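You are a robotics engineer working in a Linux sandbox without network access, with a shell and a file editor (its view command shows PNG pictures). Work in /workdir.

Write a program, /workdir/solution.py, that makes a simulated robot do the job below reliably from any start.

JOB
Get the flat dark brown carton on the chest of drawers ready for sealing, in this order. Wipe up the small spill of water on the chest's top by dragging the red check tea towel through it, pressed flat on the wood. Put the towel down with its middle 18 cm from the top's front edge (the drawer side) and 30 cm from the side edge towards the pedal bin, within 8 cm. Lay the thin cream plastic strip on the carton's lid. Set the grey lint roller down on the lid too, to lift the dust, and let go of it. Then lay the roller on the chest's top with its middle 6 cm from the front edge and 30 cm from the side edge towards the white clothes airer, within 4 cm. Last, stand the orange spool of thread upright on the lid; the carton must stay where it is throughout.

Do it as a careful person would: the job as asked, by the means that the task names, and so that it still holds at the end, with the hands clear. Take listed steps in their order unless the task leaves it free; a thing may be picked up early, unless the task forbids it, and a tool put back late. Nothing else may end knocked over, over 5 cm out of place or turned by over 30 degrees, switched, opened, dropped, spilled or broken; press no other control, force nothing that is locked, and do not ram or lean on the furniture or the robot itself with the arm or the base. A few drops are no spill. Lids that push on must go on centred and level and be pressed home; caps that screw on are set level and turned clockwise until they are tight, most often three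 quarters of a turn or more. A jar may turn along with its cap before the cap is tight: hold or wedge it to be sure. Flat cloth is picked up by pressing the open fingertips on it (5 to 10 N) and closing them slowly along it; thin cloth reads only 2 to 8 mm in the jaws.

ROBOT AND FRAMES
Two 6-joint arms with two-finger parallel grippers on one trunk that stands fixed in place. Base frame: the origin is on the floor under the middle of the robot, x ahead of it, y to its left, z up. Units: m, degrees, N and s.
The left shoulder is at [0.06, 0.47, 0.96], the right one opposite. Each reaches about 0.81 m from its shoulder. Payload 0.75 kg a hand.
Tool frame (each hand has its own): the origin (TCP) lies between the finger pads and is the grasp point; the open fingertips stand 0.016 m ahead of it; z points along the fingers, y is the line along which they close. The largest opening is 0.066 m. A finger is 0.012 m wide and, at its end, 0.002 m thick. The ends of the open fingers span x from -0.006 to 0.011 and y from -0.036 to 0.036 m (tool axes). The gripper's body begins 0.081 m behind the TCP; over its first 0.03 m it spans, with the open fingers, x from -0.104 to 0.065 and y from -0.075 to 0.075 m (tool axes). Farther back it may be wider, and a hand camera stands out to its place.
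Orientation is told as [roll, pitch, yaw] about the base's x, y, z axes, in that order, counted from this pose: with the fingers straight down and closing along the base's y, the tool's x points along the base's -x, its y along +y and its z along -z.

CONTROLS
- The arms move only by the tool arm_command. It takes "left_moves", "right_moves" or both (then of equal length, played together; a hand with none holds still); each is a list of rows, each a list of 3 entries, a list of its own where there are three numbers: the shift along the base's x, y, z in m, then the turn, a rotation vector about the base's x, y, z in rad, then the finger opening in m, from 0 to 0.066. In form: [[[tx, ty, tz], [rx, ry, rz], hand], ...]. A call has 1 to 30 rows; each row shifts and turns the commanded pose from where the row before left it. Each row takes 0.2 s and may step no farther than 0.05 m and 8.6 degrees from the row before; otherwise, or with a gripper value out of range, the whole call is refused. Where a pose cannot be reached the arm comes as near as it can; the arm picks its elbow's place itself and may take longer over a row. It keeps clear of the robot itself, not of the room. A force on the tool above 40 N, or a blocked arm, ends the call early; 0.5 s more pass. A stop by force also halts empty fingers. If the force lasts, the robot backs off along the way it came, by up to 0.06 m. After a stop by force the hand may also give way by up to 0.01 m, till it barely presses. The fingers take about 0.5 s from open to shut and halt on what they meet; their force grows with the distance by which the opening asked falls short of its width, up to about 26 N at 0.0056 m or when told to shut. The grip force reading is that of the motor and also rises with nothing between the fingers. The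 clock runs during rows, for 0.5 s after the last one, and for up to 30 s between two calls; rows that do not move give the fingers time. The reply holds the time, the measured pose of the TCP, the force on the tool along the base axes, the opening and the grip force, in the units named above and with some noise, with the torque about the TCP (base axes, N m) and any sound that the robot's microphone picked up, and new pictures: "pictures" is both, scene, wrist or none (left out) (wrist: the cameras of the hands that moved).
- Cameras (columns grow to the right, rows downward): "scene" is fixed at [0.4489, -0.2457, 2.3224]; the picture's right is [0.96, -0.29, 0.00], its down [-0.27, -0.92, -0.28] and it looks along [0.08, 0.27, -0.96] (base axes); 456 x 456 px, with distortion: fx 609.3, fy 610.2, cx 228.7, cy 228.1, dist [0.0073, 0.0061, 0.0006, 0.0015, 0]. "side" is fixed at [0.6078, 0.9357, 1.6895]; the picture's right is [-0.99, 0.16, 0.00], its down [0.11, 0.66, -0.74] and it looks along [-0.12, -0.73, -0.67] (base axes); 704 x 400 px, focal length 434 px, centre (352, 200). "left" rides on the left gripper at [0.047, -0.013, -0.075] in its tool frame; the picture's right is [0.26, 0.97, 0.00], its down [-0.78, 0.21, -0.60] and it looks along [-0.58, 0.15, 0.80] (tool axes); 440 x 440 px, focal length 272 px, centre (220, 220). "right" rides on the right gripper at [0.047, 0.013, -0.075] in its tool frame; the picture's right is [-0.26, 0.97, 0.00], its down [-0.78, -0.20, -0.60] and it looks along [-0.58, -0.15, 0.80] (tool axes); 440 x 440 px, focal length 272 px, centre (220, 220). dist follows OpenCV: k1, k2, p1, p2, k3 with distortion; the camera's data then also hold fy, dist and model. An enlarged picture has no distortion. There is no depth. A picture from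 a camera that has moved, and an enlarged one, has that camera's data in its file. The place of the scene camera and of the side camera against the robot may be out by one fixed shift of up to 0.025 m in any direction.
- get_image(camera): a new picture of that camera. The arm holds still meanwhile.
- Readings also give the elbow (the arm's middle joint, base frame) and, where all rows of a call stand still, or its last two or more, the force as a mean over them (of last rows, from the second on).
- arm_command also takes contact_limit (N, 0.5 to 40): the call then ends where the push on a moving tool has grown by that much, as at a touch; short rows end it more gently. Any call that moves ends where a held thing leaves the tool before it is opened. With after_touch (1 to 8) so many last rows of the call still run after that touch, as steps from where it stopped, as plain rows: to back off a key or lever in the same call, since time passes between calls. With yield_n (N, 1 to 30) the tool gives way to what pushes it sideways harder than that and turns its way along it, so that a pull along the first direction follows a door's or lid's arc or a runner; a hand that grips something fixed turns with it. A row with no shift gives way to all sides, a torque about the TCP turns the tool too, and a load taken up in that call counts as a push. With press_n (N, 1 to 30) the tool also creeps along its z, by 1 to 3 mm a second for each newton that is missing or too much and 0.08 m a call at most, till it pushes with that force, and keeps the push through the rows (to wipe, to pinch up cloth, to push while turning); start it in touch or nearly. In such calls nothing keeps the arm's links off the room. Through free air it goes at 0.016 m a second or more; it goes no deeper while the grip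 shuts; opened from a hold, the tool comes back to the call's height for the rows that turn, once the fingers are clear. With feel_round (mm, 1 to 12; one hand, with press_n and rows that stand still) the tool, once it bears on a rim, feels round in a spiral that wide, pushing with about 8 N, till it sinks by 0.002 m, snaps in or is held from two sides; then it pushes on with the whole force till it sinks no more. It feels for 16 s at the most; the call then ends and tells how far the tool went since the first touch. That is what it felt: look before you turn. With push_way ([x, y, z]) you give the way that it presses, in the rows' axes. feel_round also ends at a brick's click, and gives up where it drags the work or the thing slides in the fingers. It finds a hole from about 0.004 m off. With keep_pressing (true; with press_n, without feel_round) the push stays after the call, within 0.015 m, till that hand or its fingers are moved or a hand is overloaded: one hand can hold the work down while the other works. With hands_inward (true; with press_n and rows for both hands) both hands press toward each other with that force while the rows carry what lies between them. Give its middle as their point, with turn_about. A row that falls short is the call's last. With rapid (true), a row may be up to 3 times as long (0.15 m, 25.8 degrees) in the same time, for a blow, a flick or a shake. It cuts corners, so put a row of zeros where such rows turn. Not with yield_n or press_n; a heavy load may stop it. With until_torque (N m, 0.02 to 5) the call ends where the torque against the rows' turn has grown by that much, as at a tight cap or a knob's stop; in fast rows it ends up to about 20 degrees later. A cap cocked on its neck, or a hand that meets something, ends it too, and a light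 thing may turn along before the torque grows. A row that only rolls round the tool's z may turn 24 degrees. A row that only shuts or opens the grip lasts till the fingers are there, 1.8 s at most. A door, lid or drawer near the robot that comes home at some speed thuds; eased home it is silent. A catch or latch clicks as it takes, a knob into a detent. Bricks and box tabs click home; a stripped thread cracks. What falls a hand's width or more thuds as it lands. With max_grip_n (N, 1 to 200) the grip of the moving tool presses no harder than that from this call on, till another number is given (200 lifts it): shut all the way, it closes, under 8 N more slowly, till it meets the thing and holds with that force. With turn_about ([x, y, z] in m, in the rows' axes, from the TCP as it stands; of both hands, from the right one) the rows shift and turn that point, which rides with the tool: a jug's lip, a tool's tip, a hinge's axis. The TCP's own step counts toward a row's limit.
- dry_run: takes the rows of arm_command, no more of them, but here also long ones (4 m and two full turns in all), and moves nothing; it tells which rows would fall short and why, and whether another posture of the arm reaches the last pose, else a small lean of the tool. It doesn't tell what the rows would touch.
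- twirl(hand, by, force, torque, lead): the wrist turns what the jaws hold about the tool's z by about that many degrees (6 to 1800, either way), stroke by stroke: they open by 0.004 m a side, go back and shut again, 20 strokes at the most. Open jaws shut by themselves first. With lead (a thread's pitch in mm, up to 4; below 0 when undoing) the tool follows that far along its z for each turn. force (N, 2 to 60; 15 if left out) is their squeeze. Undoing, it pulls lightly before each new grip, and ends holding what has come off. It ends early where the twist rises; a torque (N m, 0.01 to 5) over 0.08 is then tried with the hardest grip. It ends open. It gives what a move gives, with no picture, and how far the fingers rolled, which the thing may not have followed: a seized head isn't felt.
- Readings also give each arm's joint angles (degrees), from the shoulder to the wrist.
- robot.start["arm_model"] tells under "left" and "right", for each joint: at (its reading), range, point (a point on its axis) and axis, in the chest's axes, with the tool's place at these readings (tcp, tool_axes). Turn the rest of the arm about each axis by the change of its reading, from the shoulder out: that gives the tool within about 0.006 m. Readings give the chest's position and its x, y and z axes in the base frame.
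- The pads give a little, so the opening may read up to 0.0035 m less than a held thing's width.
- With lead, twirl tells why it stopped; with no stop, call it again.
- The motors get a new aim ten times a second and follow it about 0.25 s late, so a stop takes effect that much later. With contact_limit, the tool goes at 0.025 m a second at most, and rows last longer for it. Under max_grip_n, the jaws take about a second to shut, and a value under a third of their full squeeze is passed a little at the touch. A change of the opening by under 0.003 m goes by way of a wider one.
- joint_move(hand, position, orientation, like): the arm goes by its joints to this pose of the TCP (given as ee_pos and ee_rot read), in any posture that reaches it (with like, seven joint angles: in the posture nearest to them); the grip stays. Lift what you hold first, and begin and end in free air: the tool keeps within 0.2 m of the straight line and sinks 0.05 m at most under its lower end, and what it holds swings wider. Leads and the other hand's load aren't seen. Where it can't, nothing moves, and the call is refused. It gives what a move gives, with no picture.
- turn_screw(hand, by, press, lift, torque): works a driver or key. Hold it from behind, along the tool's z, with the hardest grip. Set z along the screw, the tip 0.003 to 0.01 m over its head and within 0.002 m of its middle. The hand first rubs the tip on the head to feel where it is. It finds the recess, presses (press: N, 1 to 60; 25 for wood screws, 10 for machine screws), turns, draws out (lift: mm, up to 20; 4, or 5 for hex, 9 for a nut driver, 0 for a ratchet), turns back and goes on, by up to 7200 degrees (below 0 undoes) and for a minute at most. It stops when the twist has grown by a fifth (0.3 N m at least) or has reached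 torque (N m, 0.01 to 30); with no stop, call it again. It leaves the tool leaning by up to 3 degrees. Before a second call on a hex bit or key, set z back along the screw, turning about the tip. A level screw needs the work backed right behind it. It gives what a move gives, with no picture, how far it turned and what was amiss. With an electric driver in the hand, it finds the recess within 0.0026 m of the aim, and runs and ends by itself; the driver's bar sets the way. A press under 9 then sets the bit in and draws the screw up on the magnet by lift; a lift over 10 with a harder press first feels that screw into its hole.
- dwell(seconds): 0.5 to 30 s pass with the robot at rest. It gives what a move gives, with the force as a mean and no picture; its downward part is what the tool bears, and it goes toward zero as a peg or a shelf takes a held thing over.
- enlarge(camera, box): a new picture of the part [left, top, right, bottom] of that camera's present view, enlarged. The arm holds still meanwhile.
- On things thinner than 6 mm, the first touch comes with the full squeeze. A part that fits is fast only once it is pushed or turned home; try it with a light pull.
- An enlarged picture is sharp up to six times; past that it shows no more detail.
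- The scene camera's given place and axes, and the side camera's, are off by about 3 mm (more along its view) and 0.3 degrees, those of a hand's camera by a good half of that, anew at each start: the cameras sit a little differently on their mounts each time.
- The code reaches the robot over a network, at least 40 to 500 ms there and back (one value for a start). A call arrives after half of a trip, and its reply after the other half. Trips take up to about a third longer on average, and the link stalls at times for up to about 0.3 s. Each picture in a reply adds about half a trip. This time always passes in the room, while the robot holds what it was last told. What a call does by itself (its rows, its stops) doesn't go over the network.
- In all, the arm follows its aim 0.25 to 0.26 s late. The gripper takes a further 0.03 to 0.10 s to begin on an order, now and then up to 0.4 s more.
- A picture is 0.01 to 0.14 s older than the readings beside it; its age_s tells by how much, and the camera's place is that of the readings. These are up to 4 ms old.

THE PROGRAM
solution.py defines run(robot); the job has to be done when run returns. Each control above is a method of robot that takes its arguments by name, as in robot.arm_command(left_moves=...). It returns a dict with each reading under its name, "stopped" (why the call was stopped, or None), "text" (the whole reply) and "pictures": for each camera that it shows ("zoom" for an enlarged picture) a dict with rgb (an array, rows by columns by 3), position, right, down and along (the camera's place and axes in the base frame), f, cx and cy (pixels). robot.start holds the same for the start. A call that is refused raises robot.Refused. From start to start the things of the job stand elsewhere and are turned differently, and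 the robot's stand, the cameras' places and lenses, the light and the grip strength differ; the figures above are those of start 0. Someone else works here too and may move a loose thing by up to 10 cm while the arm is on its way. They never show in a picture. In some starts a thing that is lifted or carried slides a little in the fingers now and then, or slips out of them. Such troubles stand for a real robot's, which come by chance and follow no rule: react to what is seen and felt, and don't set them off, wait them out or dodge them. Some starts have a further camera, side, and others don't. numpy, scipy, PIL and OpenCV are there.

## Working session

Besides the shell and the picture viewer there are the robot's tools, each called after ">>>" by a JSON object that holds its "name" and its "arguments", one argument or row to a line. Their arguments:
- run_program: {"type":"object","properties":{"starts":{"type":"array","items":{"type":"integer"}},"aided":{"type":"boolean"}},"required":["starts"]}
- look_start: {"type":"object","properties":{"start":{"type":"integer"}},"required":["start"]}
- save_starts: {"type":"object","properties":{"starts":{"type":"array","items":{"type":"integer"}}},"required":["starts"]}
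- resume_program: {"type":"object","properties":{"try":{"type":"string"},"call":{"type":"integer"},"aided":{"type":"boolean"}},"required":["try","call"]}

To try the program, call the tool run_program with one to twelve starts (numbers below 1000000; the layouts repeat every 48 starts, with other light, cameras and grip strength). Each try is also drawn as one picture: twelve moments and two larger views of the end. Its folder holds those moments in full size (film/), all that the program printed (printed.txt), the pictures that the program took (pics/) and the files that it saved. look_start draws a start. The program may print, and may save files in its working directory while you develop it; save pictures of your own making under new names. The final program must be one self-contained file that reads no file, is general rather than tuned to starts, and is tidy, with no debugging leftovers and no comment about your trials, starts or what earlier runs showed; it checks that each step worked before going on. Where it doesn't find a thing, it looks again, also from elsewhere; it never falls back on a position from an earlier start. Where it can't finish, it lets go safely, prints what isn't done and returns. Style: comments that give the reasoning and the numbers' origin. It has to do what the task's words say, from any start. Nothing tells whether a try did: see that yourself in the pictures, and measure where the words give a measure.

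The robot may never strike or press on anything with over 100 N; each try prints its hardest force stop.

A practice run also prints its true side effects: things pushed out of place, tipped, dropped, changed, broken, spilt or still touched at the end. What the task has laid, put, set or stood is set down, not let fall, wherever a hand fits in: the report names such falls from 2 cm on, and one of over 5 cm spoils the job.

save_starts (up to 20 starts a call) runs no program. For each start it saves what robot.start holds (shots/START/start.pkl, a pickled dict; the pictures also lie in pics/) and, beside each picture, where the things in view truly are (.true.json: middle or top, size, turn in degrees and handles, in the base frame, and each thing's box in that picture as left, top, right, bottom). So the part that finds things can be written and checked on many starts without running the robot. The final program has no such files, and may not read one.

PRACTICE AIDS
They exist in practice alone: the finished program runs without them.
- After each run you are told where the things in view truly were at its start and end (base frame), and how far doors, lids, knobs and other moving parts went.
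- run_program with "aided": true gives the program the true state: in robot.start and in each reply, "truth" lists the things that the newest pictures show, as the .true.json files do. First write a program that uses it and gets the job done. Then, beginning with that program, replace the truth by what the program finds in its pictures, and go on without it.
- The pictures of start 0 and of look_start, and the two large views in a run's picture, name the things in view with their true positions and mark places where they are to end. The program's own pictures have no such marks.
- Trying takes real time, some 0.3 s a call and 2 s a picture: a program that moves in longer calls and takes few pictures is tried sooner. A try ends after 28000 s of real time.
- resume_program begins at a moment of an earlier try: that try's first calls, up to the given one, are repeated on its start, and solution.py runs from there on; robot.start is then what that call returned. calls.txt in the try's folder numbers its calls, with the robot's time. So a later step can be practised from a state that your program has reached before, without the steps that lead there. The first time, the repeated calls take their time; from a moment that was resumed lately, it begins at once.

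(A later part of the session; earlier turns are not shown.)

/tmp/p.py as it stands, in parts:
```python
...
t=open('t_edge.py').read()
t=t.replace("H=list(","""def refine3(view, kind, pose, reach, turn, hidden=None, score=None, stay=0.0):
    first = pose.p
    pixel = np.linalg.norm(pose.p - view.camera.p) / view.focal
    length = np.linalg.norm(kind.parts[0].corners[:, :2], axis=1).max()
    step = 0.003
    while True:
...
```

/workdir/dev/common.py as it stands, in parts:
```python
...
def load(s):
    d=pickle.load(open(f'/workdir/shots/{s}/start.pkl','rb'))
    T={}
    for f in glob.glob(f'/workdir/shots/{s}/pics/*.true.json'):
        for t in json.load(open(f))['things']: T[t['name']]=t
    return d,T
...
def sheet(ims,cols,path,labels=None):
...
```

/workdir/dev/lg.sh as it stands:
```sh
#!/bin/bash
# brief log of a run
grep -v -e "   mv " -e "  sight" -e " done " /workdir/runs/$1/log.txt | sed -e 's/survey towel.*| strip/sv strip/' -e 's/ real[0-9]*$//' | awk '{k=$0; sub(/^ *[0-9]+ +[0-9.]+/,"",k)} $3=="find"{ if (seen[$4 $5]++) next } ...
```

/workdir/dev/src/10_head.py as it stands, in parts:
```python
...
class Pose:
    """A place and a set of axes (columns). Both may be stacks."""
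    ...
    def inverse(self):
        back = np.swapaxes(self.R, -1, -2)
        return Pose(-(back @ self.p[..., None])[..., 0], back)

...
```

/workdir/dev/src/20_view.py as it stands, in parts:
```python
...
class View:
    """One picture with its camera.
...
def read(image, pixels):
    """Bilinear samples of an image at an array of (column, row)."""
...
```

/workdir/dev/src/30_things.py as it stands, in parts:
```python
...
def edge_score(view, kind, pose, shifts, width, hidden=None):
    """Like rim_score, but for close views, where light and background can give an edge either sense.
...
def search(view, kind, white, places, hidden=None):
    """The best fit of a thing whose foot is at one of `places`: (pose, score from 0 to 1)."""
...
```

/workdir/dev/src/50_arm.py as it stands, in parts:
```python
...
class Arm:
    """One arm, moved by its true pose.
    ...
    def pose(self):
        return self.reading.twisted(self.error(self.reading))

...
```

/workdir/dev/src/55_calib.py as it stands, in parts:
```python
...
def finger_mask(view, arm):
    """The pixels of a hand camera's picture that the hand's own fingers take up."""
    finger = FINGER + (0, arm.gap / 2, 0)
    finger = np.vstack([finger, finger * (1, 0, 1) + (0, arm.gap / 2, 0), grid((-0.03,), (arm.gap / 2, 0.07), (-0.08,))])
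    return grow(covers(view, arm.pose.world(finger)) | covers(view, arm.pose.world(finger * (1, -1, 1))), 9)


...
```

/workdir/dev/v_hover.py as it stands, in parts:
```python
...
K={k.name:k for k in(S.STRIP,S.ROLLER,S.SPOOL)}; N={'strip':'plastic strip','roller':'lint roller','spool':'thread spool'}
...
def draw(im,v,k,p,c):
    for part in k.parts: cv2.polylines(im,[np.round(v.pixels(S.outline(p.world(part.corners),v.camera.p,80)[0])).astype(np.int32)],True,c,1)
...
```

```bash
cd /workdir/dev; ./lg.sh 013_start0 190; echo; echo ==========; ./lg.sh 013_start1 190
```

```text
  4   6.0   find roller 0.46/0.87 err[-2 1 -1] 0deg tilt0
  5   6.0   find spool 0.67/0.84 err[-1 1 0] tilt0
  6   6.0   find strip 0.75/0.84 err[-0 1 0] 0deg tilt0
  6   6.0 sv strip [44 -185 6]y86.0 t0 | roller [19 286 26]y-91.0 t0 | spool [14 -356 21]y-64.0 t0
 16  25.2   cal [-0.0, -0.1, -0.1, -0.3, -1.6, -0.0, -0.5, -10.3, 0.2] shift [5 -13 0]
 27  40.0   cal [-0.9, 0.4, -0.0, -0.5, 1.3, 3.6, 1.6, -6.7, 0.2] shift [5 -13 0]
 27  40.0 spill [0.05951417 0.01129555] 0.14386822 247
 27  40.0 drag left [174 -38]y-30t25r0.52 [60 16]y-53t10r0.46 [60 36]y-55t10r0.45 [60 -14]y-50t15r0.46 [60 21]y-53t10r0.46 [145 11]y-40t20r0.49
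 36  64.5   pinch 0.0031
 49  84.5   find spool 0.67/0.85 err[-1 1 0] tilt0
 50  84.5   find strip 0.76/0.84 err[-0 1 0] 0deg tilt0
 50  84.5 sv strip [44 -185 6]y86.0 t0 | roller [19 286 26]y-91.0 t0 | spool [14 -356 21]y-64.0 t0
 50  84.5 left 8.100924e-06 0.0 0.0
 50  84.5 plan strip left  c17 g54 x77 t46 l12 r0.49/0.57 >[160 -292 81] y150
 53  95.7   hover strip 90 0.99 moved [-7 1 -1] err[-7 2 -1] -1deg tilt0
 56  99.4   hover strip 45 0.99 moved [1 -1 0] err[-6 1 -1] -1deg tilt0
 58 101.3   hover strip 18 0.99 moved [0 -2 0] err[-6 -1 -1] -1deg tilt0
 61 105.0   at off(tool) [-3 1 -2] [44 -185 6]y86.0 t0
 63 108.1   closed 0.0132 [48 -186 8]y85.0 t13
 67 114.1   over IN[-46 1 65]t10y150 held [-41 -3 65]
 71 119.3   down off(tool) [-1 0 0] [165 -290 83]y150.0 t13
 78 129.7   find roller 0.46/0.88 err[-2 0 -1] 0deg tilt0
 80 129.7   find strip 0.83/0.95 err[-0 2 0] -0deg tilt0
 80 129.7 sv strip [165 -290 81]y150.0 t0 | roller [19 286 26]y-91.0 t0 | spool [14 -356 21]y-64.0 t0
 80 129.7 plan roller left RELAY c21 g66 x35 t5 l0 r0.38/0.44 >[70 300 25] y15
 83 156.5   hover roller 90 0.68 moved [3 -1 1] err[1 -0 0] -0deg tilt0
 87 161.0   hover roller 45 0.66 moved [1 1 1] err[2 0 2] -0deg tilt0
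 89 163.1   hover roller 18 0.62 moved [0 0 1] err[2 0 2] 0deg tilt0
 90 165.0   at off(tool) [-0 1 1] [19 286 26]y-91.0 t0
 92 168.0   closed 0.0486 [20 286 26]y-91.0 t0
 96 174.4   over IN[40 -1 -4]t2y14 held [35 -1 -5]
100 179.6   down off(tool) [-1 -1 -3] [67 298 26]y15.0 t1
107 190.7   find roller 0.49/0.78 err[1 6 -1] 1deg tilt1
108 190.7   find spool 0.68/0.85 err[-1 1 0] tilt0
109 190.7 sv strip [165 -290 81]y150.0 t0 | roller [67 297 26]y15.0 t1 | spool [14 -356 21]y-64.0 t0
109 190.7 again set the roller on the lid
109 190.7 plan roller left  c22 g66 x17 t38 l24 r0.33/0.56 >[100 -185 101] y-15
112 207.4   hover roller 90 0.72 moved [2 -4 1] err[3 2 0] -1deg tilt1
115 210.9   hover roller 45 0.71 moved [2 0 1] err[4 2 1] -1deg tilt1
117 212.9   hover roller 18 0.65 moved [-1 0 1] err[3 2 2] -1deg tilt1
118 214.7   at off(tool) [-1 -2 -1] [67 297 26]y15.0 t1
120 217.8   closed 0.0512 [67 295 26]y16.0 t4
124 224.8   over IN[19 -1 2]t5y-15 held [18 3 -4]
128 229.9   down off(tool) [-3 -1 -2] [102 -190 101]y-14.0 t4
134 239.3   find roller 0.43/0.81 err[2 1 -0] 0deg tilt0
136 239.3   find strip 0.83/0.96 err[-0 2 0] -0deg tilt0
136 239.3 sv strip [165 -290 81]y150.0 t0 | roller [103 -188 101]y-14.0 t0 | spool [14 -356 21]y-64.0 t0
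136 239.3 plan roller left  c9 g66 x16 t46 l24 r0.54/0.44 >[60 -100 25] y10
139 250.4   hover roller 90 0.76 moved [-2 -2 1] err[0 -1 0] 0deg tilt0
142 253.9   hover roller 45 0.68 moved [-1 0 1] err[-0 -1 1] 0deg tilt0
144 256.1   hover roller 18 0.69 moved [-1 0 1] err[-1 -1 2] 0deg tilt0
145 258.0   at off(tool) [-2 0 -1] [103 -188 101]y-14.0 t0
147 261.5   closed 0.0509 [103 -190 101]y-14.0 t3
152 266.9   over IN[-19 0 -5]t4y10 held [-16 -1 -7]
157 274.2   down off(tool) [4 1 -1] [61 -101 26]y10.0 t3
164 285.7   find roller 0.38/0.75 err[2 3 -1] -0deg tilt0
166 285.7 sv strip [165 -290 81]y150.0 t0 | roller [61 -100 26]y10.0 t0 | spool [14 -356 21]y-64.0 t0
166 285.7 plan spool right  c4 g62 x4 t30 l0 r0.38/0.51 >[115 -320 97] y-0
169 296.0   hover spool 90 0.39 moved [4 3 0] err[-26 -22 0] tilt0
169 296.0 HITCH the spool is not where it was
173 300.3   find roller 0.37/0.75 err[2 3 -1] 0deg tilt0
174 300.3   find spool 0.64/0.82 err[-1 2 0] tilt0
175 300.3 sv strip [165 -290 81]y150.0 t0 | roller [61 -100 26]y10.0 t0 | spool [43 -330 21]y-59.0 t0
175 300.3 again stand the spool on the lid
175 300.3 plan spool right  c6 g62 x4 t30 l0 r0.45/0.52 >[115 -306 97] y60
178 311.0   hover spool 90 0.87 moved [-5 1 -1] err[-5 3 -0] tilt0
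181 315.3   hover spool 45 0.83 moved [1 0 -1] err[-5 3 -1] tilt0
183 317.2   hover spool 18 0.84 moved [1 -1 -1] err[-4 2 -2] tilt0
184 318.9   at off(tool) [1 -1 1] [43 -330 21]y-59.0 t0
186 322.2   closed 0.0208 [43 -329 21]y-59.0 t0
190 328.2   over IN[1 -1 1]t3y1 held [3 0 1]
194 333.1   down off(tool) [1 1 -0] [116 -305 98]y1.0 t1
200 340.7   find roller 0.39/0.76 err[2 3 -1] 0deg tilt0
201 340.7   find spool 0.71/0.92 err[-1 2 0] tilt0
202 340.7 sv strip [165 -290 81]y150.0 t0 | roller [61 -100 26]y10.0 t0 | spool [116 -306 96]y1.0 t0
202 340.7 end real623 cpu73

==========
  4   5.8   find roller 0.65/0.88 err[-4 2 -1] -1deg tilt0
  5   5.8   find spool 0.47/0.95 err[-3 -1 0] tilt0
  6   5.8   find strip 0.48/0.90 err[-3 0 0] -1deg tilt0
  6   5.8 sv strip [25 -263 6]y79.0 t0 | roller [78 249 26]y-91.0 t0 | spool [86 -385 21]y14.0 t0
 16  24.4   cal [0.1, -0.0, 0.0, 1.6, -0.3, -0.9, -12.8, 6.2, -0.6] shift [-9 11 0]
 27  38.2   cal [1.0, 0.4, -0.1, -3.3, 0.2, 0.6, -10.2, 14.3, 0.3] shift [-9 11 0]
 27  38.2 spill [0.05688542 0.00765625] 0.025164993 192
 27  38.2 drag left [172 -44]y-40t35r0.52 [57 13]y-63t15r0.48 [57 33]y-65t15r0.47 [57 -17]y-60t20r0.48 [57 18]y-64t15r0.48 [142 8]y-50t25r0.50
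 35  61.1   pinch 0.0031
 47  80.1   find roller 0.62/0.87 err[-4 2 -1] 0deg tilt0
 48  80.1   find spool 0.49/0.95 err[-3 -1 0] tilt0
 49  80.1   find strip 0.49/0.89 err[-4 -0 0] -1deg tilt0
 49  80.1 sv strip [25 -263 6]y79.0 t0 | roller [78 249 26]y-92.0 t0 | spool [86 -385 21]y14.0 t0
 49  80.1 left 0.0 0.0 0.0
 49  80.1 plan strip right  c6 g42 x-50 t36 l8 r0.34/0.52 >[172 -215 81] y15
 52  94.2   hover strip 90 0.96 moved [5 3 -1] err[1 3 -1] -1deg tilt0
 55  97.3   hover strip 45 0.94 moved [0 0 -1] err[1 3 -2] -1deg tilt0
 57  99.0   hover strip 18 0.88 moved [0 2 -1] err[1 4 -3] -1deg tilt0
 58 100.5   at off(tool) [-0 2 1] [25 -263 6]y79.0 t0
 60 125.9   closed 0.0232 [21 -262 6]y76.0 t0
 60 125.9   LOST None
 60 125.9 HITCH the strip is not in the hand
 67 134.5   find roller 0.60/0.87 err[-3 2 -1] 0deg tilt0
 68 134.5   find spool 0.51/0.96 err[-3 -1 0] tilt0
 69 134.5   find strip 0.49/0.91 err[-3 -0 0] 0deg tilt0
 69 134.5 sv strip [21 -262 6]y76.0 t0 | roller [78 249 26]y-92.0 t0 | spool [86 -385 21]y14.0 t0
 69 134.5 again lay the strip on the lid
 69 134.5 plan strip right  c5 g42 x-49 t35 l4 r0.34/0.51 >[172 -215 81] y15
 72 151.7   hover strip 90 0.93 moved [3 2 -1] err[-0 1 -1] 0deg tilt0
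 75 154.8   hover strip 45 0.95 moved [1 2 -1] err[0 3 -2] 0deg tilt0
 77 156.5   hover strip 18 0.90 moved [0 0 -1] err[0 3 -2] 0deg tilt0
 78 158.0   at off(tool) [-0 -1 -0] [21 -262 6]y76.0 t0
 80 167.2   closed 0.013 [15 -260 6]y76.0 t3
 84 172.7   over IN[-32 -1 36]t5y16 held [-31 -8 39]
 88 177.2   down off(tool) [0 -1 -0] [170 -209 84]y15.0 t3
 95 186.2   find roller 0.64/0.86 err[-3 2 -1] 0deg tilt0
 96 186.2   find spool 0.48/0.94 err[-3 -1 0] tilt0
 97 186.2   find strip 0.78/0.97 err[-2 2 0] 0deg tilt0
 97 186.2 sv strip [171 -208 81]y15.0 t0 | roller [78 249 26]y-92.0 t0 | spool [86 -385 21]y14.0 t0
 97 186.2 plan roller left RELAY c16 g66 x35 t26 l8 r0.43/0.51 >[50 -40 25] y15
100 207.7   hover roller 90 0.83 moved [3 -1 1] err[-0 1 1] -0deg tilt0
103 210.9   hover roller 45 0.76 moved [-1 0 0] err[-1 1 1] 1deg tilt0
107 214.5   hover roller 18 0.73 moved [0 -1 0] err[-1 0 1] 0deg tilt0
109 217.0   at off(tool) [-0 0 1] [78 249 26]y-92.0 t0
111 220.0   closed 0.0492 [78 249 26]y-91.0 t0
115 226.2   over IN[31 -2 -15]t4y15 held [32 -0 -17]
119 230.8   down off(tool) [-1 1 -3] [52 -41 27]y15.0 t0
126 241.3   find roller 0.29/0.74 err[-1 1 0] 0deg tilt1
128 241.3   find strip 0.77/0.97 err[-2 2 0] 0deg tilt0
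128 241.3 sv strip [171 -208 81]y15.0 t0 | roller [51 -41 25]y15.0 t1 | spool [86 -385 21]y14.0 t0
128 241.3 again set the roller on the lid
128 241.3 plan roller right  c12 g66 x17 t38 l24 r0.55/0.49 >[141 -303 101] y30
131 256.5   hover roller 90 0.59 moved [2 2 -1] err[0 3 -0] 0deg tilt1
131 256.5 HITCH the roller is not where it was
135 261.4   find roller 0.27/0.74 err[-1 1 0] 0deg tilt1
137 261.4   find strip 0.79/0.97 err[-2 2 0] 0deg tilt0
137 261.4 sv strip [171 -208 81]y15.0 t0 | roller [51 -41 25]y15.0 t1 | spool [86 -385 21]y14.0 t0
137 261.4 again set the roller on the lid
137 261.4 plan roller right  c12 g66 x17 t38 l24 r0.55/0.49 >[141 -303 101] y30
140 276.7   hover roller 90 0.59 moved [0 1 1] err[-1 2 1] 1deg tilt1
143 279.9   hover roller 45 0.59 moved [0 0 2] err[-1 1 2] 1deg tilt1
145 281.6   hover roller 18 0.60 moved [1 1 1] err[-1 2 2] 0deg tilt1
146 283.2   at off(tool) [-1 1 0] [51 -41 25]y15.0 t1
148 286.1   closed 0.0506 [52 -39 26]y15.0 t3
153 292.5   over IN[19 -0 -6]t2y29 held [20 -1 -5]
157 297.1   down off(tool) [0 0 0] [142 -301 101]y29.0 t3
164 305.9   find roller 0.41/0.85 err[1 1 -0] -0deg tilt0
165 305.9   find spool 0.52/0.94 err[-3 -1 0] tilt0
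166 305.9 sv strip [171 -208 81]y15.0 t0 | roller [143 -301 101]y30.0 t0 | spool [86 -385 21]y14.0 t0
166 305.9 plan roller right  c6 g66 x19 t29 l16 r0.52/0.54 >[50 -100 25] y70
168 313.4   hover roller 90 0.76 moved [0 0 1] err[1 1 0] 0deg tilt0
172 317.4   hover roller 45 0.76 moved [-1 0 -1] err[0 1 -0] -0deg tilt0
174 319.2   hover roller 18 0.68 moved [-1 1 1] err[-0 1 0] -1deg tilt0
175 320.8   at off(tool) [0 -1 -0] [143 -301 101]y30.0 t0
177 323.6   closed 0.05 [144 -302 101]y30.0 t0
181 328.1   over IN[20 -1 -8]t1y71 held [18 1 -10]
185 333.7   down off(tool) [-1 1 -2] [53 -102 26]y71.0 t0
192 342.5   find roller 0.37/0.75 err[-3 3 -1] -0deg tilt0
193 342.5   find spool 0.47/0.94 err[-3 -1 0] tilt0
194 342.5 sv strip [171 -208 81]y15.0 t0 | roller [56 -102 26]y72.0 t0 | spool [86 -385 21]y14.0 t0
194 342.5 plan spool right  c2 g62 x4 t20 l0 r0.42/0.52 >[127 -288 97] y-45
197 351.4   hover spool 90 0.93 moved [3 2 0] err[-0 0 0] tilt0
200 354.9   hover spool 45 0.86 moved [-2 -2 -1] err[-2 -1 -0] tilt0
202 356.6   hover spool 18 0.87 moved [0 0 0] err[-2 -1 -0] tilt0
203 358.3   at off(tool) [0 1 1] [86 -385 21]y14.0 t0
205 361.3   closed 0.0207 [85 -384 22]y14.0 t1
209 366.4   over IN[-2 -1 2]t2y-31 held [1 -1 2]
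214 371.9   down off(tool) [-1 -1 1] [131 -286 96]y-32.0 t1
221 380.2   find roller 0.39/0.74 err[-4 -1 -1] 0deg tilt0
222 380.2   find spool 0.80/0.90 err[-4 -2 0] tilt0
223 380.2   find strip 0.77/0.98 err[-3 1 0] 0deg tilt0
223 380.2 sv strip [171 -208 81]y15.0 t0 | roller [56 -102 26]y72.0 t0 | spool [131 -285 96]y-32.0 t0
223 380.2 end real679 cpu90
```

```bash
cd /workdir/runs; sed -n '/hover strip 90/,/over IN/p' 013_start1/log.txt | head -50 | cut -c1-200; grep -n -E '^ *(58|59|60|79|80)\b' 013_start1/calls.txt | cut -c1-400
```

```text
 52  94.2   hover strip 90 0.96 moved [5 3 -1] err[1 3 -1] -1deg tilt0
 53  95.8     mv r 3 [-5 -349 78] e[-0 1 -2] 0.4d F [0, -3, 6] g 0.0415 r0.352   IN[-32 -1 111]t0y79 
 54  97.3     mv r 3 [3 -333 56] e[0 0 0] 0.4d F [-1, -1, 5] g 0.0415 r0.347   IN[-31 1 83]t0y79 
 55  97.3   hover strip 45 0.94 moved [0 0 -1] err[1 3 -2] -1deg tilt0
 56  99.0     mv r 3 [10 -319 33] e[2 -1 0] 0.3d F [3, -1, 9] g 0.0415 r0.346   IN[-32 1 56]t0y79 
 57  99.0   hover strip 18 0.88 moved [0 2 -1] err[1 4 -3] -1deg tilt0
 58 100.5     mv r 2 [12 -307 17] e[-1 1 -1] 0.3d F [-1, -2, 6] g 0.0415 r0.345   IN[-31 -2 35]t0y79 
 58 100.5   at off(tool) [-0 2 1] [25 -263 6]y79.0 t0
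 59 120.2     mv r 5 [4 -304 16]  F [-13, -7, 10] g 0.0233 r0.342   IN[-30 -7 34]t0y76 
 60 125.9     mv r 1 [4 -304 16]  F [-13, -7, 10] g 0.0232 r0.342   IN[-30 -7 34]t0y76 
 60 125.9   closed 0.0232 [21 -262 6]y76.0 t0
 60 125.9   LOST None
 60 125.9 HITCH the strip is not in the hand
 61 128.0     mv r 5 [9 -306 15]  F [-5, -1, 6] g 0.042 r0.342   IN[-31 -1 34]t0y76 
 62 129.2     mv r 2 [8 -308 16] e[-1 -2 -11] 1.3d F [-6, -2, -8] g 0.0421 r0.345   IN[-33 -1 35]t0y76 
 63 130.9     mv r 5 [-2 -336 72] e[2 3 -4] 1.0d F [0, 3, -10] g 0.0421 r0.357   IN[-25 1 98]t0y76 
 64 132.6     mv r 5 [-28 -411 188] e[4 0 1] 0.7d F [3, 2, -8] g 0.0421 r0.409    
 65 134.5     mv r 6 [-242 -303 211] e[0 -3 11] 2.3d F [-2, -10, -13] g 0.066 r0.479    
 67 134.5   find roller 0.60/0.87 err[-3 2 -1] 0deg tilt0
 68 134.5   find spool 0.51/0.96 err[-3 -1 0] tilt0
 69 134.5   find strip 0.49/0.91 err[-3 -0 0] 0deg tilt0
 69 134.5 survey towel [223 117] true [211 95 4]y t carton err[-2 1 0] 0deg tilt0 [250 -260 37]y180.0 t0 | strip [21 -262 6]y76.0 t0 | roller [78 249 26]y-92.0 t0 | spool [86 -385 21]y14.0 t0 real272
 69 134.5 again lay the strip on the lid
 69 134.5 plan strip right  c5 g42 x-49 t35 l4 r0.34/0.51 >[172 -215 81] y15
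 70 150.0     mv r 6 [-40 -413 182] e[-6 2 5] 0.9d F [0, -1, 8] g 0.066 r0.401    
 71 151.7     mv r 5 [-11 -361 93] e[3 -2 1] 0.5d F [2, -2, 7] g 0.066 r0.358   IN[-34 0 131]t0y76 
 72 151.7   hover strip 90 0.93 moved [3 2 -1] err[-0 1 -1] 0deg tilt0
 73 153.5     mv r 3 [-7 -347 79] e[1 2 -1] 0.2d F [2, -2, 8] g 0.0422 r0.355   IN[-31 -0 111]t0y76 
 74 154.8     mv r 3 [-3 -334 55] e[-1 -1 0] 0.5d F [1, -3, 5] g 0.0422 r0.350   IN[-34 -2 83]t0y76 
 75 154.8   hover strip 45 0.95 moved [1 2 -1] err[0 3 -2] 0deg tilt0
 76 156.5     mv r 3 [5 -317 33] e[1 -0 0] 0.3d F [2, -1, 8] g 0.0422 r0.347   IN[-32 1 55]t0y76 
 77 156.5   hover strip 18 0.90 moved [0 0 -1] err[0 3 -2] 0deg tilt0
 78 158.0     mv r 2 [8 -307 17] e[1 -0 0] 0.1d F [3, -1, 7] g 0.0422 r0.346   IN[-32 1 36]t0y76 
 78 158.0   at off(tool) [-0 -1 -0] [21 -262 6]y76.0 t0
 79 166.3     mv r 5 [1 -304 18]  F [-13, -7, 12] g 0.0131 r0.344   IN[-31 -2 36]t3y76 
 80 167.2     mv r 1 [1 -304 18]  F [-12, -7, 12] g 0.013 r0.344   IN[-31 -2 36]t3y76 
 80 167.2   closed 0.013 [15 -260 6]y76.0 t3
 81 168.5     mv r 3 [12 -310 32] e[4 -3 -20] 2.2d F [1, 0, -10] g 0.0132 r0.361   IN[-30 -2 36]t3y74 
 82 170.2     mv r 5 [14 -305 134] e[6 2 -0] 0.5d F [1, 0, -10] g 0.0132 r0.420   IN[-30 -1 36]t3y75 
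 83 172.7     mv r 8 [120 -221 146] e[-4 -2 11] 2.4d F [-15, -17, -11] g 0.0132 r0.530   IN[-31 -2 36]t5y16 
 84 172.7   over IN[-32 -1 36]t5y16 held [-31 -8 39]
58:58 100.5 s arm_command
59:59 120.2 s arm_command
60:60 125.9 s arm_command
79:79 166.3 s arm_command
80:80 167.2 s arm_command
```

```bash
cd /workdir/runs; for r in 013_start10 013_start13; do echo == $r; grep -B14 -A3 "LOST" $r/log.txt | cut -c1-190; done
```

```text
== 013_start10
123 207.7     mv l 13 [85 -166 179] e[-7 10 2] 1.1d F [-14, 8, -8] g 0.0657 r0.512   IN[18 -11 92]t0y-2 CARTON4 
124 208.7     mv l 1 [94 -172 176] e[2 3 -0] 0.8d F [-14, 10, -8] g 0.0657 r0.517   IN[25 -5 83]t0y-2 CARTON4 
125 208.7   hover roller 90 0.84 moved [1 2 2] err[6 2 2] 0deg tilt0
126 210.6     mv l 3 [99 -182 167] e[-1 -3 0] 0.8d F [-12, 7, -4] g 0.0657 r0.518   IN[23 2 70]t0y-2 CARTON4 
127 211.9     mv l 3 [116 -190 143] e[0 1 -0] 0.2d F [-14, 9, -6] g 0.0657 r0.520   IN[25 -3 40]t0y-2 CARTON4 
128 211.9   hover roller 45 0.80 moved [0 -1 2] err[6 1 3] 0deg tilt0
129 213.8     mv l 3 [130 -200 123] e[2 1 -1] 0.4d F [-16, 11, -6] g 0.0657 r0.525   IN[26 -2 13]t0y-2 CARTON4 
130 213.8   hover roller 18 0.62 moved [0 0 0] err[6 1 3] 0deg tilt0
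131 215.4     mv l 2 [137 -210 110] e[0 -2 1] 0.6d F [-9, 6, -1] g 0.0657 r0.526   IN[25 2 -4]t0y-2 CARTON4 
131 215.4   at off(tool) [-0 -2 -0] [114 -211 101]y-2.0 t0
132 217.2     mv l 5 [138 -210 109]  F [-7, 6, 0] g 0.0505 r0.526   IN[25 1 -5]t1y-2 CARTON4 
133 218.1     mv l 1 [138 -211 109]  F [-7, 6, 0] g 0.0505 r0.526   IN[25 1 -5]t1y-2 CARTON4 
133 218.1   closed 0.0505 [114 -212 101]y-2.0 t1
134 220.4     mv l 3 [136 -209 143] e[-1 -1 -1] 0.3d F [-3, 2, -1] g 0.0001 r0.543   IN[54 -34 39]t126y-5 CARTON4 STOP stopped in row 3 (left hand): the held thing left the tool; the command
134 220.4   LOST stopped in row 3 (left hand): the held thing left the tool; the commanded pose is now the measured one
134 220.4 HITCH the roller is not in the hand
135 223.1     mv l 5 [135 -209 142]  F [-2, 0, 1] g 0.0659 r0.543   IN[53 -33 39]t126y-5 CARTON4 
136 224.3     mv l 2 [134 -209 156] e[-0 0 1] 0.3d F [-16, 10, -11] g 0.0659 r0.549   IN[59 -28 50]t126y-5 CARTON4 
== 013_start13
 69 125.8   hover strip 90 0.83 moved [-2 0 -1] err[-2 -0 1] 0deg tilt0
 70 127.5     mv r 3 [-8 -306 95] e[-0 1 -0] 0.2d F [10, -8, 5] g 0.0423 r0.419   IN[-19 -3 94]t0y-88 
 71 128.8     mv r 3 [-6 -302 70] e[-2 0 5] 0.8d F [5, -4, 5] g 0.0423 r0.400   IN[-42 -23 76]t0y-89 
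 72 129.7     mv r 1 [-5 -301 68] e[-1 1 3] 0.8d F [0, -2, 7] g 0.0423 r0.400   IN[-42 -22 74]t0y-89 
 73 129.7   hover strip 45 0.62 moved [2 -1 1] err[-20 -26 1] 1deg tilt0
 74 131.3     mv r 3 [-0 -298 39] e[0 -1 0] 0.3d F [0, -2, 6] g 0.0423 r0.385   IN[-43 -21 45]t0y-89 
 75 131.3   hover strip 18 0.66 moved [1 2 1] err[-21 -22 2] 1deg tilt0
 76 132.8     mv r 2 [2 -296 26] e[0 -2 4] 0.6d F [-3, -3, 13] g 0.0422 r0.377   IN[-43 -21 31]t0y-89 
 77 133.7     mv r 1 [4 -295 25] e[3 -1 4] 1.2d F [-1, -6, 21] g 0.0423 r0.377   IN[-44 -20 31]t1y-88 
 78 134.5     mv r 1 [4 -295 25] e[2 -1 4] 1.1d F [-2, -3, 18] g 0.043 r0.377   IN[-44 -21 30]t0y-88 
 78 134.5   at off(tool) [1 -3 -3] [28 -246 6]y-88.0 t0
 79 137.0     mv r 5 [8 -291 28]  F [2, -1, 21] g 0.007 r0.377   IN[-44 -3 31]t0y-88 
 80 138.2     mv r 1 [6 -291 29]  F [1, -2, 26] g 0.0002 r0.377   IN[-44 -6 32]t3y-88 
 80 138.2   closed 0.0002 [16 -242 6]y-88.0 t3
 80 138.2   LOST None
 80 138.2 HITCH the strip is not in the hand
 81 140.3     mv r 5 [3 -291 26]  F [-6, 1, 19] g 0.042 r0.376   IN[-44 -22 31]t0y-88 
 82 141.4     mv r 2 [2 -290 27] e[-1 1 -11] 1.5d F [-6, 3, 3] g 0.0426 r0.379   IN[-44 -23 33]t0y-88 
```

```bash
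cd /workdir/runs; for r in 013_start10 013_start7; do echo == $r; grep -m1 -B12 -A4 "CARTON" $r/log.txt | cut -c1-190; done; for r in 013_start*; do echo $r; grep -E "hover|HITCH" $r/log.txt | awk '$3=="hover"{ if($5==90) printf "\n   %s",$4; printf " %s",$6; next} {printf " HITCH"}'; echo; done
```

```text
== 013_start10
104 175.1   at off(tool) [1 1 0] [33 302 26]y89.0 t0
105 177.1     mv l 5 [29 325 28]  F [-11, -4, 0] g 0.0506 r0.371   IN[20 -2 -8]t1y89 
106 178.0     mv l 1 [29 325 28]  F [-10, -4, 0] g 0.0506 r0.371   IN[21 -2 -8]t1y89 
106 178.0   closed 0.0506 [32 303 26]y89.0 t1
107 179.5     mv l 4 [27 325 47] e[-1 2 -19] 2.2d F [0, 1, -12] g 0.0506 r0.386   IN[20 -3 -9]t1y89 
108 181.3     mv l 5 [34 326 145] e[6 2 -0] 0.3d F [2, 0, -10] g 0.0506 r0.443   IN[21 -3 -9]t1y89 
109 185.7     mv l 18 [125 -207 154] e[-4 0 11] 2.1d F [-19, 12, -10] g 0.0506 r0.537   IN[24 2 -8]t3y-1 
110 185.7   over IN[22 0 -8]t3y-1 held [17 0 -8]
111 187.4     mv l 3 [137 -214 127] e[0 -1 -0] 0.4d F [-17, 11, -7] g 0.0506 r0.538   IN[23 0 -8]t1y-1 
112 188.5     mv l 2 [138 -214 113] e[2 -1 2] 0.4d F [6, -1, 6] g 0.0506 r0.530   IN[24 1 -8]t1y-1 
113 189.4     mv l 1 [138 -214 105] e[2 -2 3] 0.7d F [14, -9, 14] g 0.0506 r0.526   IN[24 1 -8]t1y-1 
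113 189.4   down off(tool) [-3 -3 -1] [114 -215 100]y-1.0 t1
114 192.0     mv l 5 [137 -217 108]  F [-1, -2, 3] g 0.0649 r0.525   IN[22 7 -8]t2y-2 CARTON4 
115 193.2     mv l 2 [135 -213 111] e[-2 4 -9] 1.5d F [-17, 10, -8] g 0.0657 r0.528   IN[23 6 -3]t0y-2 CARTON4 
116 194.9     mv l 5 [114 -200 154] e[8 -5 -13] 1.1d F [14, -10, 2] g 0.0657 r0.529   IN[26 12 46]t0y-2 CARTON4 
117 196.0     mv l 2 [93 -185 186] e[0 0 -1] 0.6d F [0, -1, -9] g 0.0657 r0.530   IN[25 10 87]t0y-2 CARTON4 
118 199.5     mv l 13 [-315 -150 217] e[-4 -4 17] 2.4d F [1, -4, -4] g 0.0657 r0.484    CARTON4 
== 013_start7
 60 102.6     mv r 5 [18 -253 20]  F [0, 0, 6] g 0.0132 r0.416   IN[-43 3 33]t13y-86 
 61 103.6     mv r 1 [18 -253 20]  F [0, 0, 6] g 0.0132 r0.416   IN[-44 3 33]t13y-86 
 61 103.6   closed 0.0132 [14 -199 8]y-86.0 t13
 62 105.0     mv r 3 [17 -254 35] e[-2 -1 -21] 2.3d F [1, -1, -9] g 0.0132 r0.429   IN[-43 3 32]t11y-86 
 63 106.7     mv r 5 [24 -248 137] e[5 5 -1] 0.2d F [2, 0, -7] g 0.0132 r0.487   IN[-43 3 33]t13y-86 
 64 109.6     mv r 11 [89 -240 153] e[-4 -2 16] 2.6d F [-15, -14, -11] g 0.0132 r0.549   IN[-44 -5 35]t16y-165 
 65 109.6   over IN[-45 -6 34]t16y-165 held [-54 -1 44]
 66 111.3     mv r 3 [109 -222 122] e[-3 1 0] 0.9d F [-18, -14, -8] g 0.0132 r0.555   IN[-44 -6 35]t14y-165 
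 67 112.5     mv r 2 [116 -222 106] e[4 1 -0] 0.5d F [6, 7, 6] g 0.0132 r0.548   IN[-44 -5 35]t13y-165 
 68 113.4     mv r 1 [115 -223 101] e[3 -0 -6] 0.4d F [8, 7, 4] g 0.0132 r0.546   IN[-43 -5 34]t13y-165 
 69 114.3     mv r 1 [113 -225 94] e[1 -2 -3] 0.5d F [20, 14, 10] g 0.0132 r0.542   IN[-44 -5 34]t13y-165 
 69 114.3   down off(tool) [1 -1 3] [168 -218 83]y-165.0 t13
 70 116.5     mv r 5 [113 -227 96]  F [11, 9, 7] g 0.041 r0.541   IN[-44 -1 38]t0y-166 CARTON2 
 71 117.6     mv r 2 [112 -226 108] e[-1 1 -1] 0.3d F [-10, -10, -9] g 0.0418 r0.546   IN[-40 1 48]t0y-166 CARTON2 
 72 119.1     mv r 4 [88 -218 147] e[3 4 -14] 1.4d F [2, 0, -8] g 0.0418 r0.562   IN[-43 -4 94]t0y-166 CARTON2 
 73 120.2     mv r 2 [67 -214 195] e[-1 0 8] 0.6d F [-5, -5, -9] g 0.0418 r0.579    CARTON2 
 74 123.0     mv r 10 [-319 -225 212] e[1 4 12] 1.5d F [1, 3, -3] g 0.0654 r0.493    CARTON2 
013_start0

   strip 0.99 0.99 0.99
   roller 0.68 0.66 0.62
   roller 0.72 0.71 0.65
   roller 0.76 0.68 0.69
   spool 0.39 HITCH
   spool 0.87 0.83 0.84
013_start1

   strip 0.96 0.94 0.88 HITCH
   strip 0.93 0.95 0.90
   roller 0.83 0.76 0.73
   roller 0.59 HITCH
   roller 0.59 0.59 0.60
   roller 0.76 0.76 0.68
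   spool 0.93 0.86 0.87
013_start10

   strip 0.99 0.99 0.97
   roller 0.86 0.80 0.70
   roller 0.84 0.80 0.62 HITCH
   roller 0.76 0.83 0.62
   spool 0.89 0.84 0.89
013_start13

   strip 0.83 0.62 0.66 HITCH
   strip 0.98 0.99 0.97
   roller 0.84 0.88 0.88
   roller 0.90 0.91 0.81
   spool 0.86 0.85 0.84
013_start6

   strip 0.95 0.89 0.80
   roller 0.84 0.83 0.91
   roller 0.78 0.94 0.99
   roller 0.88 0.79 0.82
   spool 0.91 0.86 0.79
013_start7

   strip 0.94 0.90 0.84
   roller 0.87 0.76 0.74
   roller 0.69 0.65 0.64
   roller 0.77 0.70 0.66
   spool 0.85 0.87 0.86
```

```bash
cd /workdir/runs; python - <<'E'
import re,glob
for f in sorted(glob.glob('01[1-3]_*/log.txt')):
    L=open(f).read().splitlines(); on=False
    for i,l in enumerate(L):
        if ' plan ' in l: kind=l.split()[3]
        if '  closed' in l: on=True; seq=[]; m=re.search(r'IN\[(.*?)\]t(\d+)',L[i-1]); seq.append(m.group(0)[2:] if m else '?')
        elif on and ' mv ' in l:
            m=re.search(r'IN\[(.*?)\]t(\d+)',l); 
            if m: seq.append(m.group(0)[2:])
        elif on and ('down off' in l or 'LOST' in l):
            on=False; print(f[:11],kind,seq[0],'->',seq[len(seq)//2],seq[-1],'LOST' if 'LOST' in l else '')
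E
```

```text
011_start1/ strip [-33 0 32]t3 -> [-34 2 32]t4 [-34 1 31]t3 
011_start10 strip [-27 -3 55]t9 -> [-28 -4 57]t9 [-28 -5 56]t9 
011_start10 roller [19 -3 -21]t1 -> [19 -2 -24]t3 [19 -2 -23]t3 
011_start6/ strip [-25 -6 61]t2 -> [-29 -0 64]t8 [-30 0 64]t8 
011_start6/ roller [-43 -2 -1]t0 -> [-43 -2 -1]t1 [-42 -3 -1]t1 
011_start6/ roller [-40 -0 -2]t4 -> [-40 -0 -2]t5 [-40 0 -2]t4 
011_start6/ roller [-40 -2 -1]t3 -> [-39 -2 -1]t5 [-40 -3 -1]t3 
011_start6/ roller [-40 -2 -1]t2 -> [-40 -2 -1]t2 [-40 -1 -1]t1 
011_start6/ roller [-42 -2 -1]t1 -> [-41 -2 -1]t1 [-42 -2 -1]t1 
011_start6/ roller [-40 -1 -1]t1 -> [-40 -2 -1]t2 [-40 -2 -1]t2 
013_start0/ strip [-43 6 61]t13 -> [-45 0 65]t12 [-45 1 65]t13 
013_start0/ roller [35 -2 -3]t0 -> [40 -1 -3]t1 [40 -1 -3]t1 
013_start0/ roller [23 1 -4]t4 -> [19 1 1]t4 [19 -0 1]t4 
013_start0/ roller [-16 -1 -5]t3 -> [-19 -0 -5]t2 [-19 -1 -6]t3 
013_start0/ spool [-1 -0 2]t0 -> [1 -1 1]t1 [1 -1 1]t1 
013_start1/ strip [-30 -7 34]t0 -> [-30 -7 34]t0 [-30 -7 34]t0 LOST
013_start1/ strip [-31 -2 36]t3 -> [-31 -3 36]t3 [-32 -2 36]t3 
013_start1/ roller [32 1 -16]t0 -> [31 -3 -15]t3 [31 -3 -15]t0 
013_start1/ roller [19 -2 -4]t3 -> [19 0 -5]t2 [19 0 -5]t3 
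013_start1/ roller [18 -2 -9]t0 -> [20 -2 -8]t1 [20 -3 -9]t0 
013_start1/ spool [-1 -1 1]t1 -> [-1 -0 2]t1 [-1 -1 2]t1 
013_start10 strip [-37 -2 58]t2 -> [-37 -1 59]t2 [-36 -1 59]t2 
013_start10 roller [21 -2 -8]t1 -> [24 2 -8]t3 [24 1 -8]t1 
013_start10 roller [25 1 -5]t1 -> [54 -34 39]t126 [54 -34 39]t126 LOST
013_start10 roller [26 1 -4]t127 -> [24 1 -4]t127 [24 2 -5]t127 
013_start10 spool [14 0 1]t0 -> [12 -1 3]t1 [12 -1 2]t1 
013_start13 strip [-44 -6 32]t3 -> [-44 -6 32]t3 [-44 -6 32]t3 LOST
013_start13 strip [-36 -0 32]t10 -> [-37 1 33]t11 [-37 -0 33]t10 
013_start13 roller [-48 3 24]t0 -> [-48 0 23]t2 [-49 0 23]t1 
013_start13 roller [53 0 6]t0 -> [52 1 7]t1 [52 2 7]t1 
013_start13 spool [-1 -1 2]t0 -> [-0 1 1]t1 [1 2 2]t0 
013_start6/ strip [-31 3 64]t0 -> [-33 3 64]t1 [-33 2 64]t0 
013_start6/ roller [-46 -2 45]t0 -> [-45 -1 44]t0 [-45 -2 43]t0 
013_start6/ roller [-33 1 52]t0 -> [-33 -2 53]t2 [-32 -2 53]t0 
013_start6/ roller [-47 1 47]t2 -> [-46 0 46]t3 [-46 0 47]t2 
013_start6/ spool [8 -1 2]t0 -> [7 0 3]t0 [7 1 2]t0 
013_start7/ strip [-44 3 33]t13 -> [-44 -6 35]t14 [-44 -5 34]t13 
013_start7/ roller [-52 -2 22]t0 -> [-50 -0 24]t1 [-50 0 24]t1 
013_start7/ roller [24 4 -8]t18 -> [25 -5 -5]t18 [25 -4 -5]t18 
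013_start7/ roller [24 -4 -11]t20 -> [26 0 -13]t21 [26 1 -13]t20 
013_start7/ spool [6 -5 -3]t1 -> [8 -4 -4]t0 [8 -4 -4]t1 
```

```bash
cd /workdir/runs; ls 013_start10 013_start10/film | head -40; cat 013_start10/printed.txt; sed -n '/LOST/,/plan roller/p' 013_start10/log.txt | cut -c1-200 | head -20; grep -A8 "plan strip" 013_start7/log.txt | cut -c1-150| head; grep "hover strip" 013_start7/log.txt
```

```text
013_start10:
calls.txt
film
film.png
log.pkl
log.txt
pics
printed.txt
solution.py

013_start10/film:
00_0s.png
01_17s.png
02_36s.png
03_54s.png
04_77s.png
05_95s.png
06_123s.png
07_149s.png
08_196s.png
09_229s.png
10_273s.png
11_316s.png
Looking again: the roller is not in the hand.
All done.
134 220.4   LOST stopped in row 3 (left hand): the held thing left the tool; the commanded pose is now the measured one
134 220.4 HITCH the roller is not in the hand
135 223.1     mv l 5 [135 -209 142]  F [-2, 0, 1] g 0.0659 r0.543   IN[53 -33 39]t126y-5 CARTON4 
136 224.3     mv l 2 [134 -209 156] e[-0 0 1] 0.3d F [-16, 10, -11] g 0.0659 r0.549   IN[59 -28 50]t126y-5 CARTON4 
137 225.8     mv l 4 [110 -192 186] e[5 -4 -16] 1.7d F [3, -2, -8] g 0.0659 r0.549   IN[52 -33 93]t126y-5 CARTON4 
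138 229.2     mv l 13 [-313 -148 219] e[-3 -2 19] 2.6d F [2, -8, 0] g 0.0659 r0.485    CARTON4 
140 229.2   find roller 0.33/0.80 err[5 -0 -0] 0deg tilt126
141 229.2   find spool 0.57/0.85 err[2 -1 0] tilt0
142 229.2   find strip 0.47/0.99 err[2 1 0] 1deg tilt0
142 229.2 survey towel [204 110] true [193 86 6]y t carton err[4 1 0] 1deg tilt0 [248 -257 37]y179.0 t0 | strip [173 -304 81]y169.0 t0 | roller [107 -263 101]y-5.0 t126 | spool [28 -359 21]y-57.0 t0 r
142 229.2 again lay the roller in its place
142 229.2 plan roller left  c9 g66 x17 t38 l24 r0.56/0.41 >[55 -95 25] y-10
 50  82.5 plan strip right  c12 g42 x-68 t28 l12 r0.42/0.55 >[178 -210 81] y15
 51  92.0     mv r 8 [-19 -345 180] e[-8 -6 3] 1.1d F [-12, -3, -8] g 0.0658 r0.465    
 52  93.5     mv r 4 [7 -302 108] e[6 -1 6] 0.9d F [1, -1, 7] g 0.0658 r0.438   IN[-47 10 136]t0y-85 
 53  93.5   hover strip 90 0.94 moved [5 2 -1] err[7 8 -1] -1deg tilt0
 54  95.8     mv r 3 [8 -291 87] e[1 1 -2] 0.3d F [0, -2, 5] g 0.0418 r0.430   IN[-48 8 111]t0y-85 
 55  97.2     mv r 3 [12 -282 62] e[0 -3 0] 0.2d F [2, -1, 6] g 0.0418 r0.422   IN[-51 7 85]t0y-85 
 56  97.2   hover strip 45 0.90 moved [0 6 -1] err[7 14 -2] -1deg tilt0
 57  98.9     mv r 3 [18 -263 36] e[1 -1 -1] 0.4d F [-1, -1, 5] g 0.0418 r0.421   IN[-45 8 53]t0y-85 
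 58  98.9   hover strip 18 0.84 moved [0 1 -1] err[7 15 -2] -1deg tilt0
 53  93.5   hover strip 90 0.94 moved [5 2 -1] err[7 8 -1] -1deg tilt0
 56  97.2   hover strip 45 0.90 moved [0 6 -1] err[7 14 -2] -1deg tilt0
 58  98.9   hover strip 18 0.84 moved [0 1 -1] err[7 15 -2] -1deg tilt0
```

```bash
cd /workdir/dev; cat v_hover.py; cat v_held.py | head -30; cat common.py
```

```text
from common import *; import sys,build; S=build.module()
K={k.name:k for k in(S.STRIP,S.ROLLER,S.SPOOL)}; N={'strip':'plastic strip','roller':'lint roller','spool':'thread spool'}
def hovers(runs,kind=None):
    for run in runs:
        log=pickle.load(open(f'/workdir/runs/{run}/log.pkl','rb')); last=None
        for name,n,T,r in log:
            if name!='hover' or kind and r['kind']!=kind: continue
            key=(r['kind'],tuple(np.round(r['old'][0]/0.02)),r.get('dist'))
            if key==last: continue
            last=key
            class R: start=r['reply']
            arm=S.Arm(R,r['side']); arm.errors=r['errors']; arm.view=lambda arm=arm,r=r:S.View(r['reply']['pictures'][arm.side],arm.pose@arm.reading.inverse())
            yield run,n,T,r,arm,K[r['kind']],S.Pose(*r['old'])
def draw(im,v,k,p,c):
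    for part in k.parts: cv2.polylines(im,[np.round(v.pixels(S.outline(p.world(part.corners),v.camera.p,80)[0])).astype(np.int32)],True,c,1)
if __name__=='__main__':
    ims=[];L=[]
    for run,n,T,r,arm,k,old in hovers(sys.argv[2:],sys.argv[1] if sys.argv[1]!='all' else None):
        v=arm.view(); im=r['reply']['pictures'][arm.side]['rgb'].copy()
        new,sc=S.refine(v,k,old,0.009,3,S.finger_mask(v,arm),S.edge_score,True)
        draw(im,v,k,old,(255,0,0)); draw(im,v,k,new,(0,255,0)); ims.append(im[:300]); L.append(f'{run[4:]} {n} {sc:.2f}')
    sheet(ims,4,'../v/t.png',L)
from common import *; import sys
log=pickle.load(open(f'/workdir/runs/{sys.argv[1]}/log.pkl','rb')); lo,hi=map(int,sys.argv[2:4]); ims=[];L=[]
for name,n,T,r in log:
    if name=='held' and lo<=n<=hi: ims.append(r['reply']['pictures'][r['side']]['rgb']); L.append(n)
sheet(ims,4,'../v/t.png',L)
import pickle, json, glob, os, numpy as np, cv2
from PIL import Image
def load(s):
    d=pickle.load(open(f'/workdir/shots/{s}/start.pkl','rb'))
    T={}
    for f in glob.glob(f'/workdir/shots/{s}/pics/*.true.json'):
        for t in json.load(open(f))['things']: T[t['name']]=t
    return d,T
def starts(): return sorted(int(x) for x in os.listdir('/workdir/shots'))
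def sheet(ims,cols,path,labels=None):
    h=max(i.shape[0] for i in ims); w=max(i.shape[1] for i in ims)
    rows=(len(ims)+cols-1)//cols
    S=np.zeros((rows*h,cols*w,3),np.uint8)
    for k,i in enumerate(ims):
        if i.ndim==2: i=np.dstack([i]*3)
        i=np.ascontiguousarray(i).astype(np.uint8).copy()
        if labels: cv2.putText(i,str(labels[k]),(4,16),0,0.55,(0,255,255),2)
        S[k//cols*h:k//cols*h+i.shape[0],k%cols*w:k%cols*w+i.shape[1]]=i
    Image.fromarray(S).save(path)
def proj(p,P):
    P=np.asarray(P,float); d=P-p['position']
    z=d@p['along']; x=d@p['right']/z; y=d@p['down']/z
    if 'dist' in p and p['dist'] is not None:
        k1,k2,p1,p2,k3=p['dist']; r2=x*x+y*y; k=1+k1*r2+k2*r2**2+k3*r2**3
        x,y=x*k+2*p1*x*y+p2*(r2+2*x*x), y*k+p1*(r2+2*y*y)+2*p2*x*y
    return np.stack([p['f']*x+p['cx'],p.get('fy',p['f'])*y+p['cy']],-1)
def rect(p,x0,x1,y0,y1,z,res):
    xs=np.arange(x1,x0,-res); ys=np.arange(y1,y0,-res)
    X,Y=np.meshgrid(xs,ys,indexing='ij')
    uv=proj(p,np.dstack([X,Y,np.full_like(X,z)])).astype(np.float32)-0.5
    return cv2.remap(p['rgb'],uv[...,0],uv[...,1],cv2.INTER_CUBIC)
```

```bash
cd /workdir/dev; cat > v_over.py <<'E'
from v_hover import *
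def overs(runs,kind=None):
    for run in runs:
        for name,n,T,r in pickle.load(open(f'/workdir/runs/{run}/log.pkl','rb')):
            if name!='over' or kind and r['kind']!=kind: continue
            class R: start=r['reply']
            arm=S.Arm(R,r['side']); arm.errors=r['errors']
            v=S.View(r['reply']['pictures'][arm.side],arm.pose@arm.reading.inverse())
            yield run,n,T,r,arm,K[r['kind']],S.Pose(*r['held']),v
if __name__=='__main__':
    ims=[];L=[]
    for run,n,T,r,arm,k,held,v in overs(sys.argv[2:],sys.argv[1] if sys.argv[1]!='all' else None):
        im=r['reply']['pictures'][arm.side]['rgb'].copy(); p=arm.pose@held
        sc=S.edge_score(v,k,p,np.zeros((1,3)),0.001,S.finger_mask(v,arm))[0]
        draw(im,v,k,p,(255,0,0)); ims.append(cv2.resize(im,(330,330))); L.append(f'{run[4:]} {n} {sc:.2f}')
    sheet(ims,5,'../v/t.png',L)
E
python v_over.py all 013_start0 013_start6 013_start7 013_start10 013_start13
```

```text
(no output)
```

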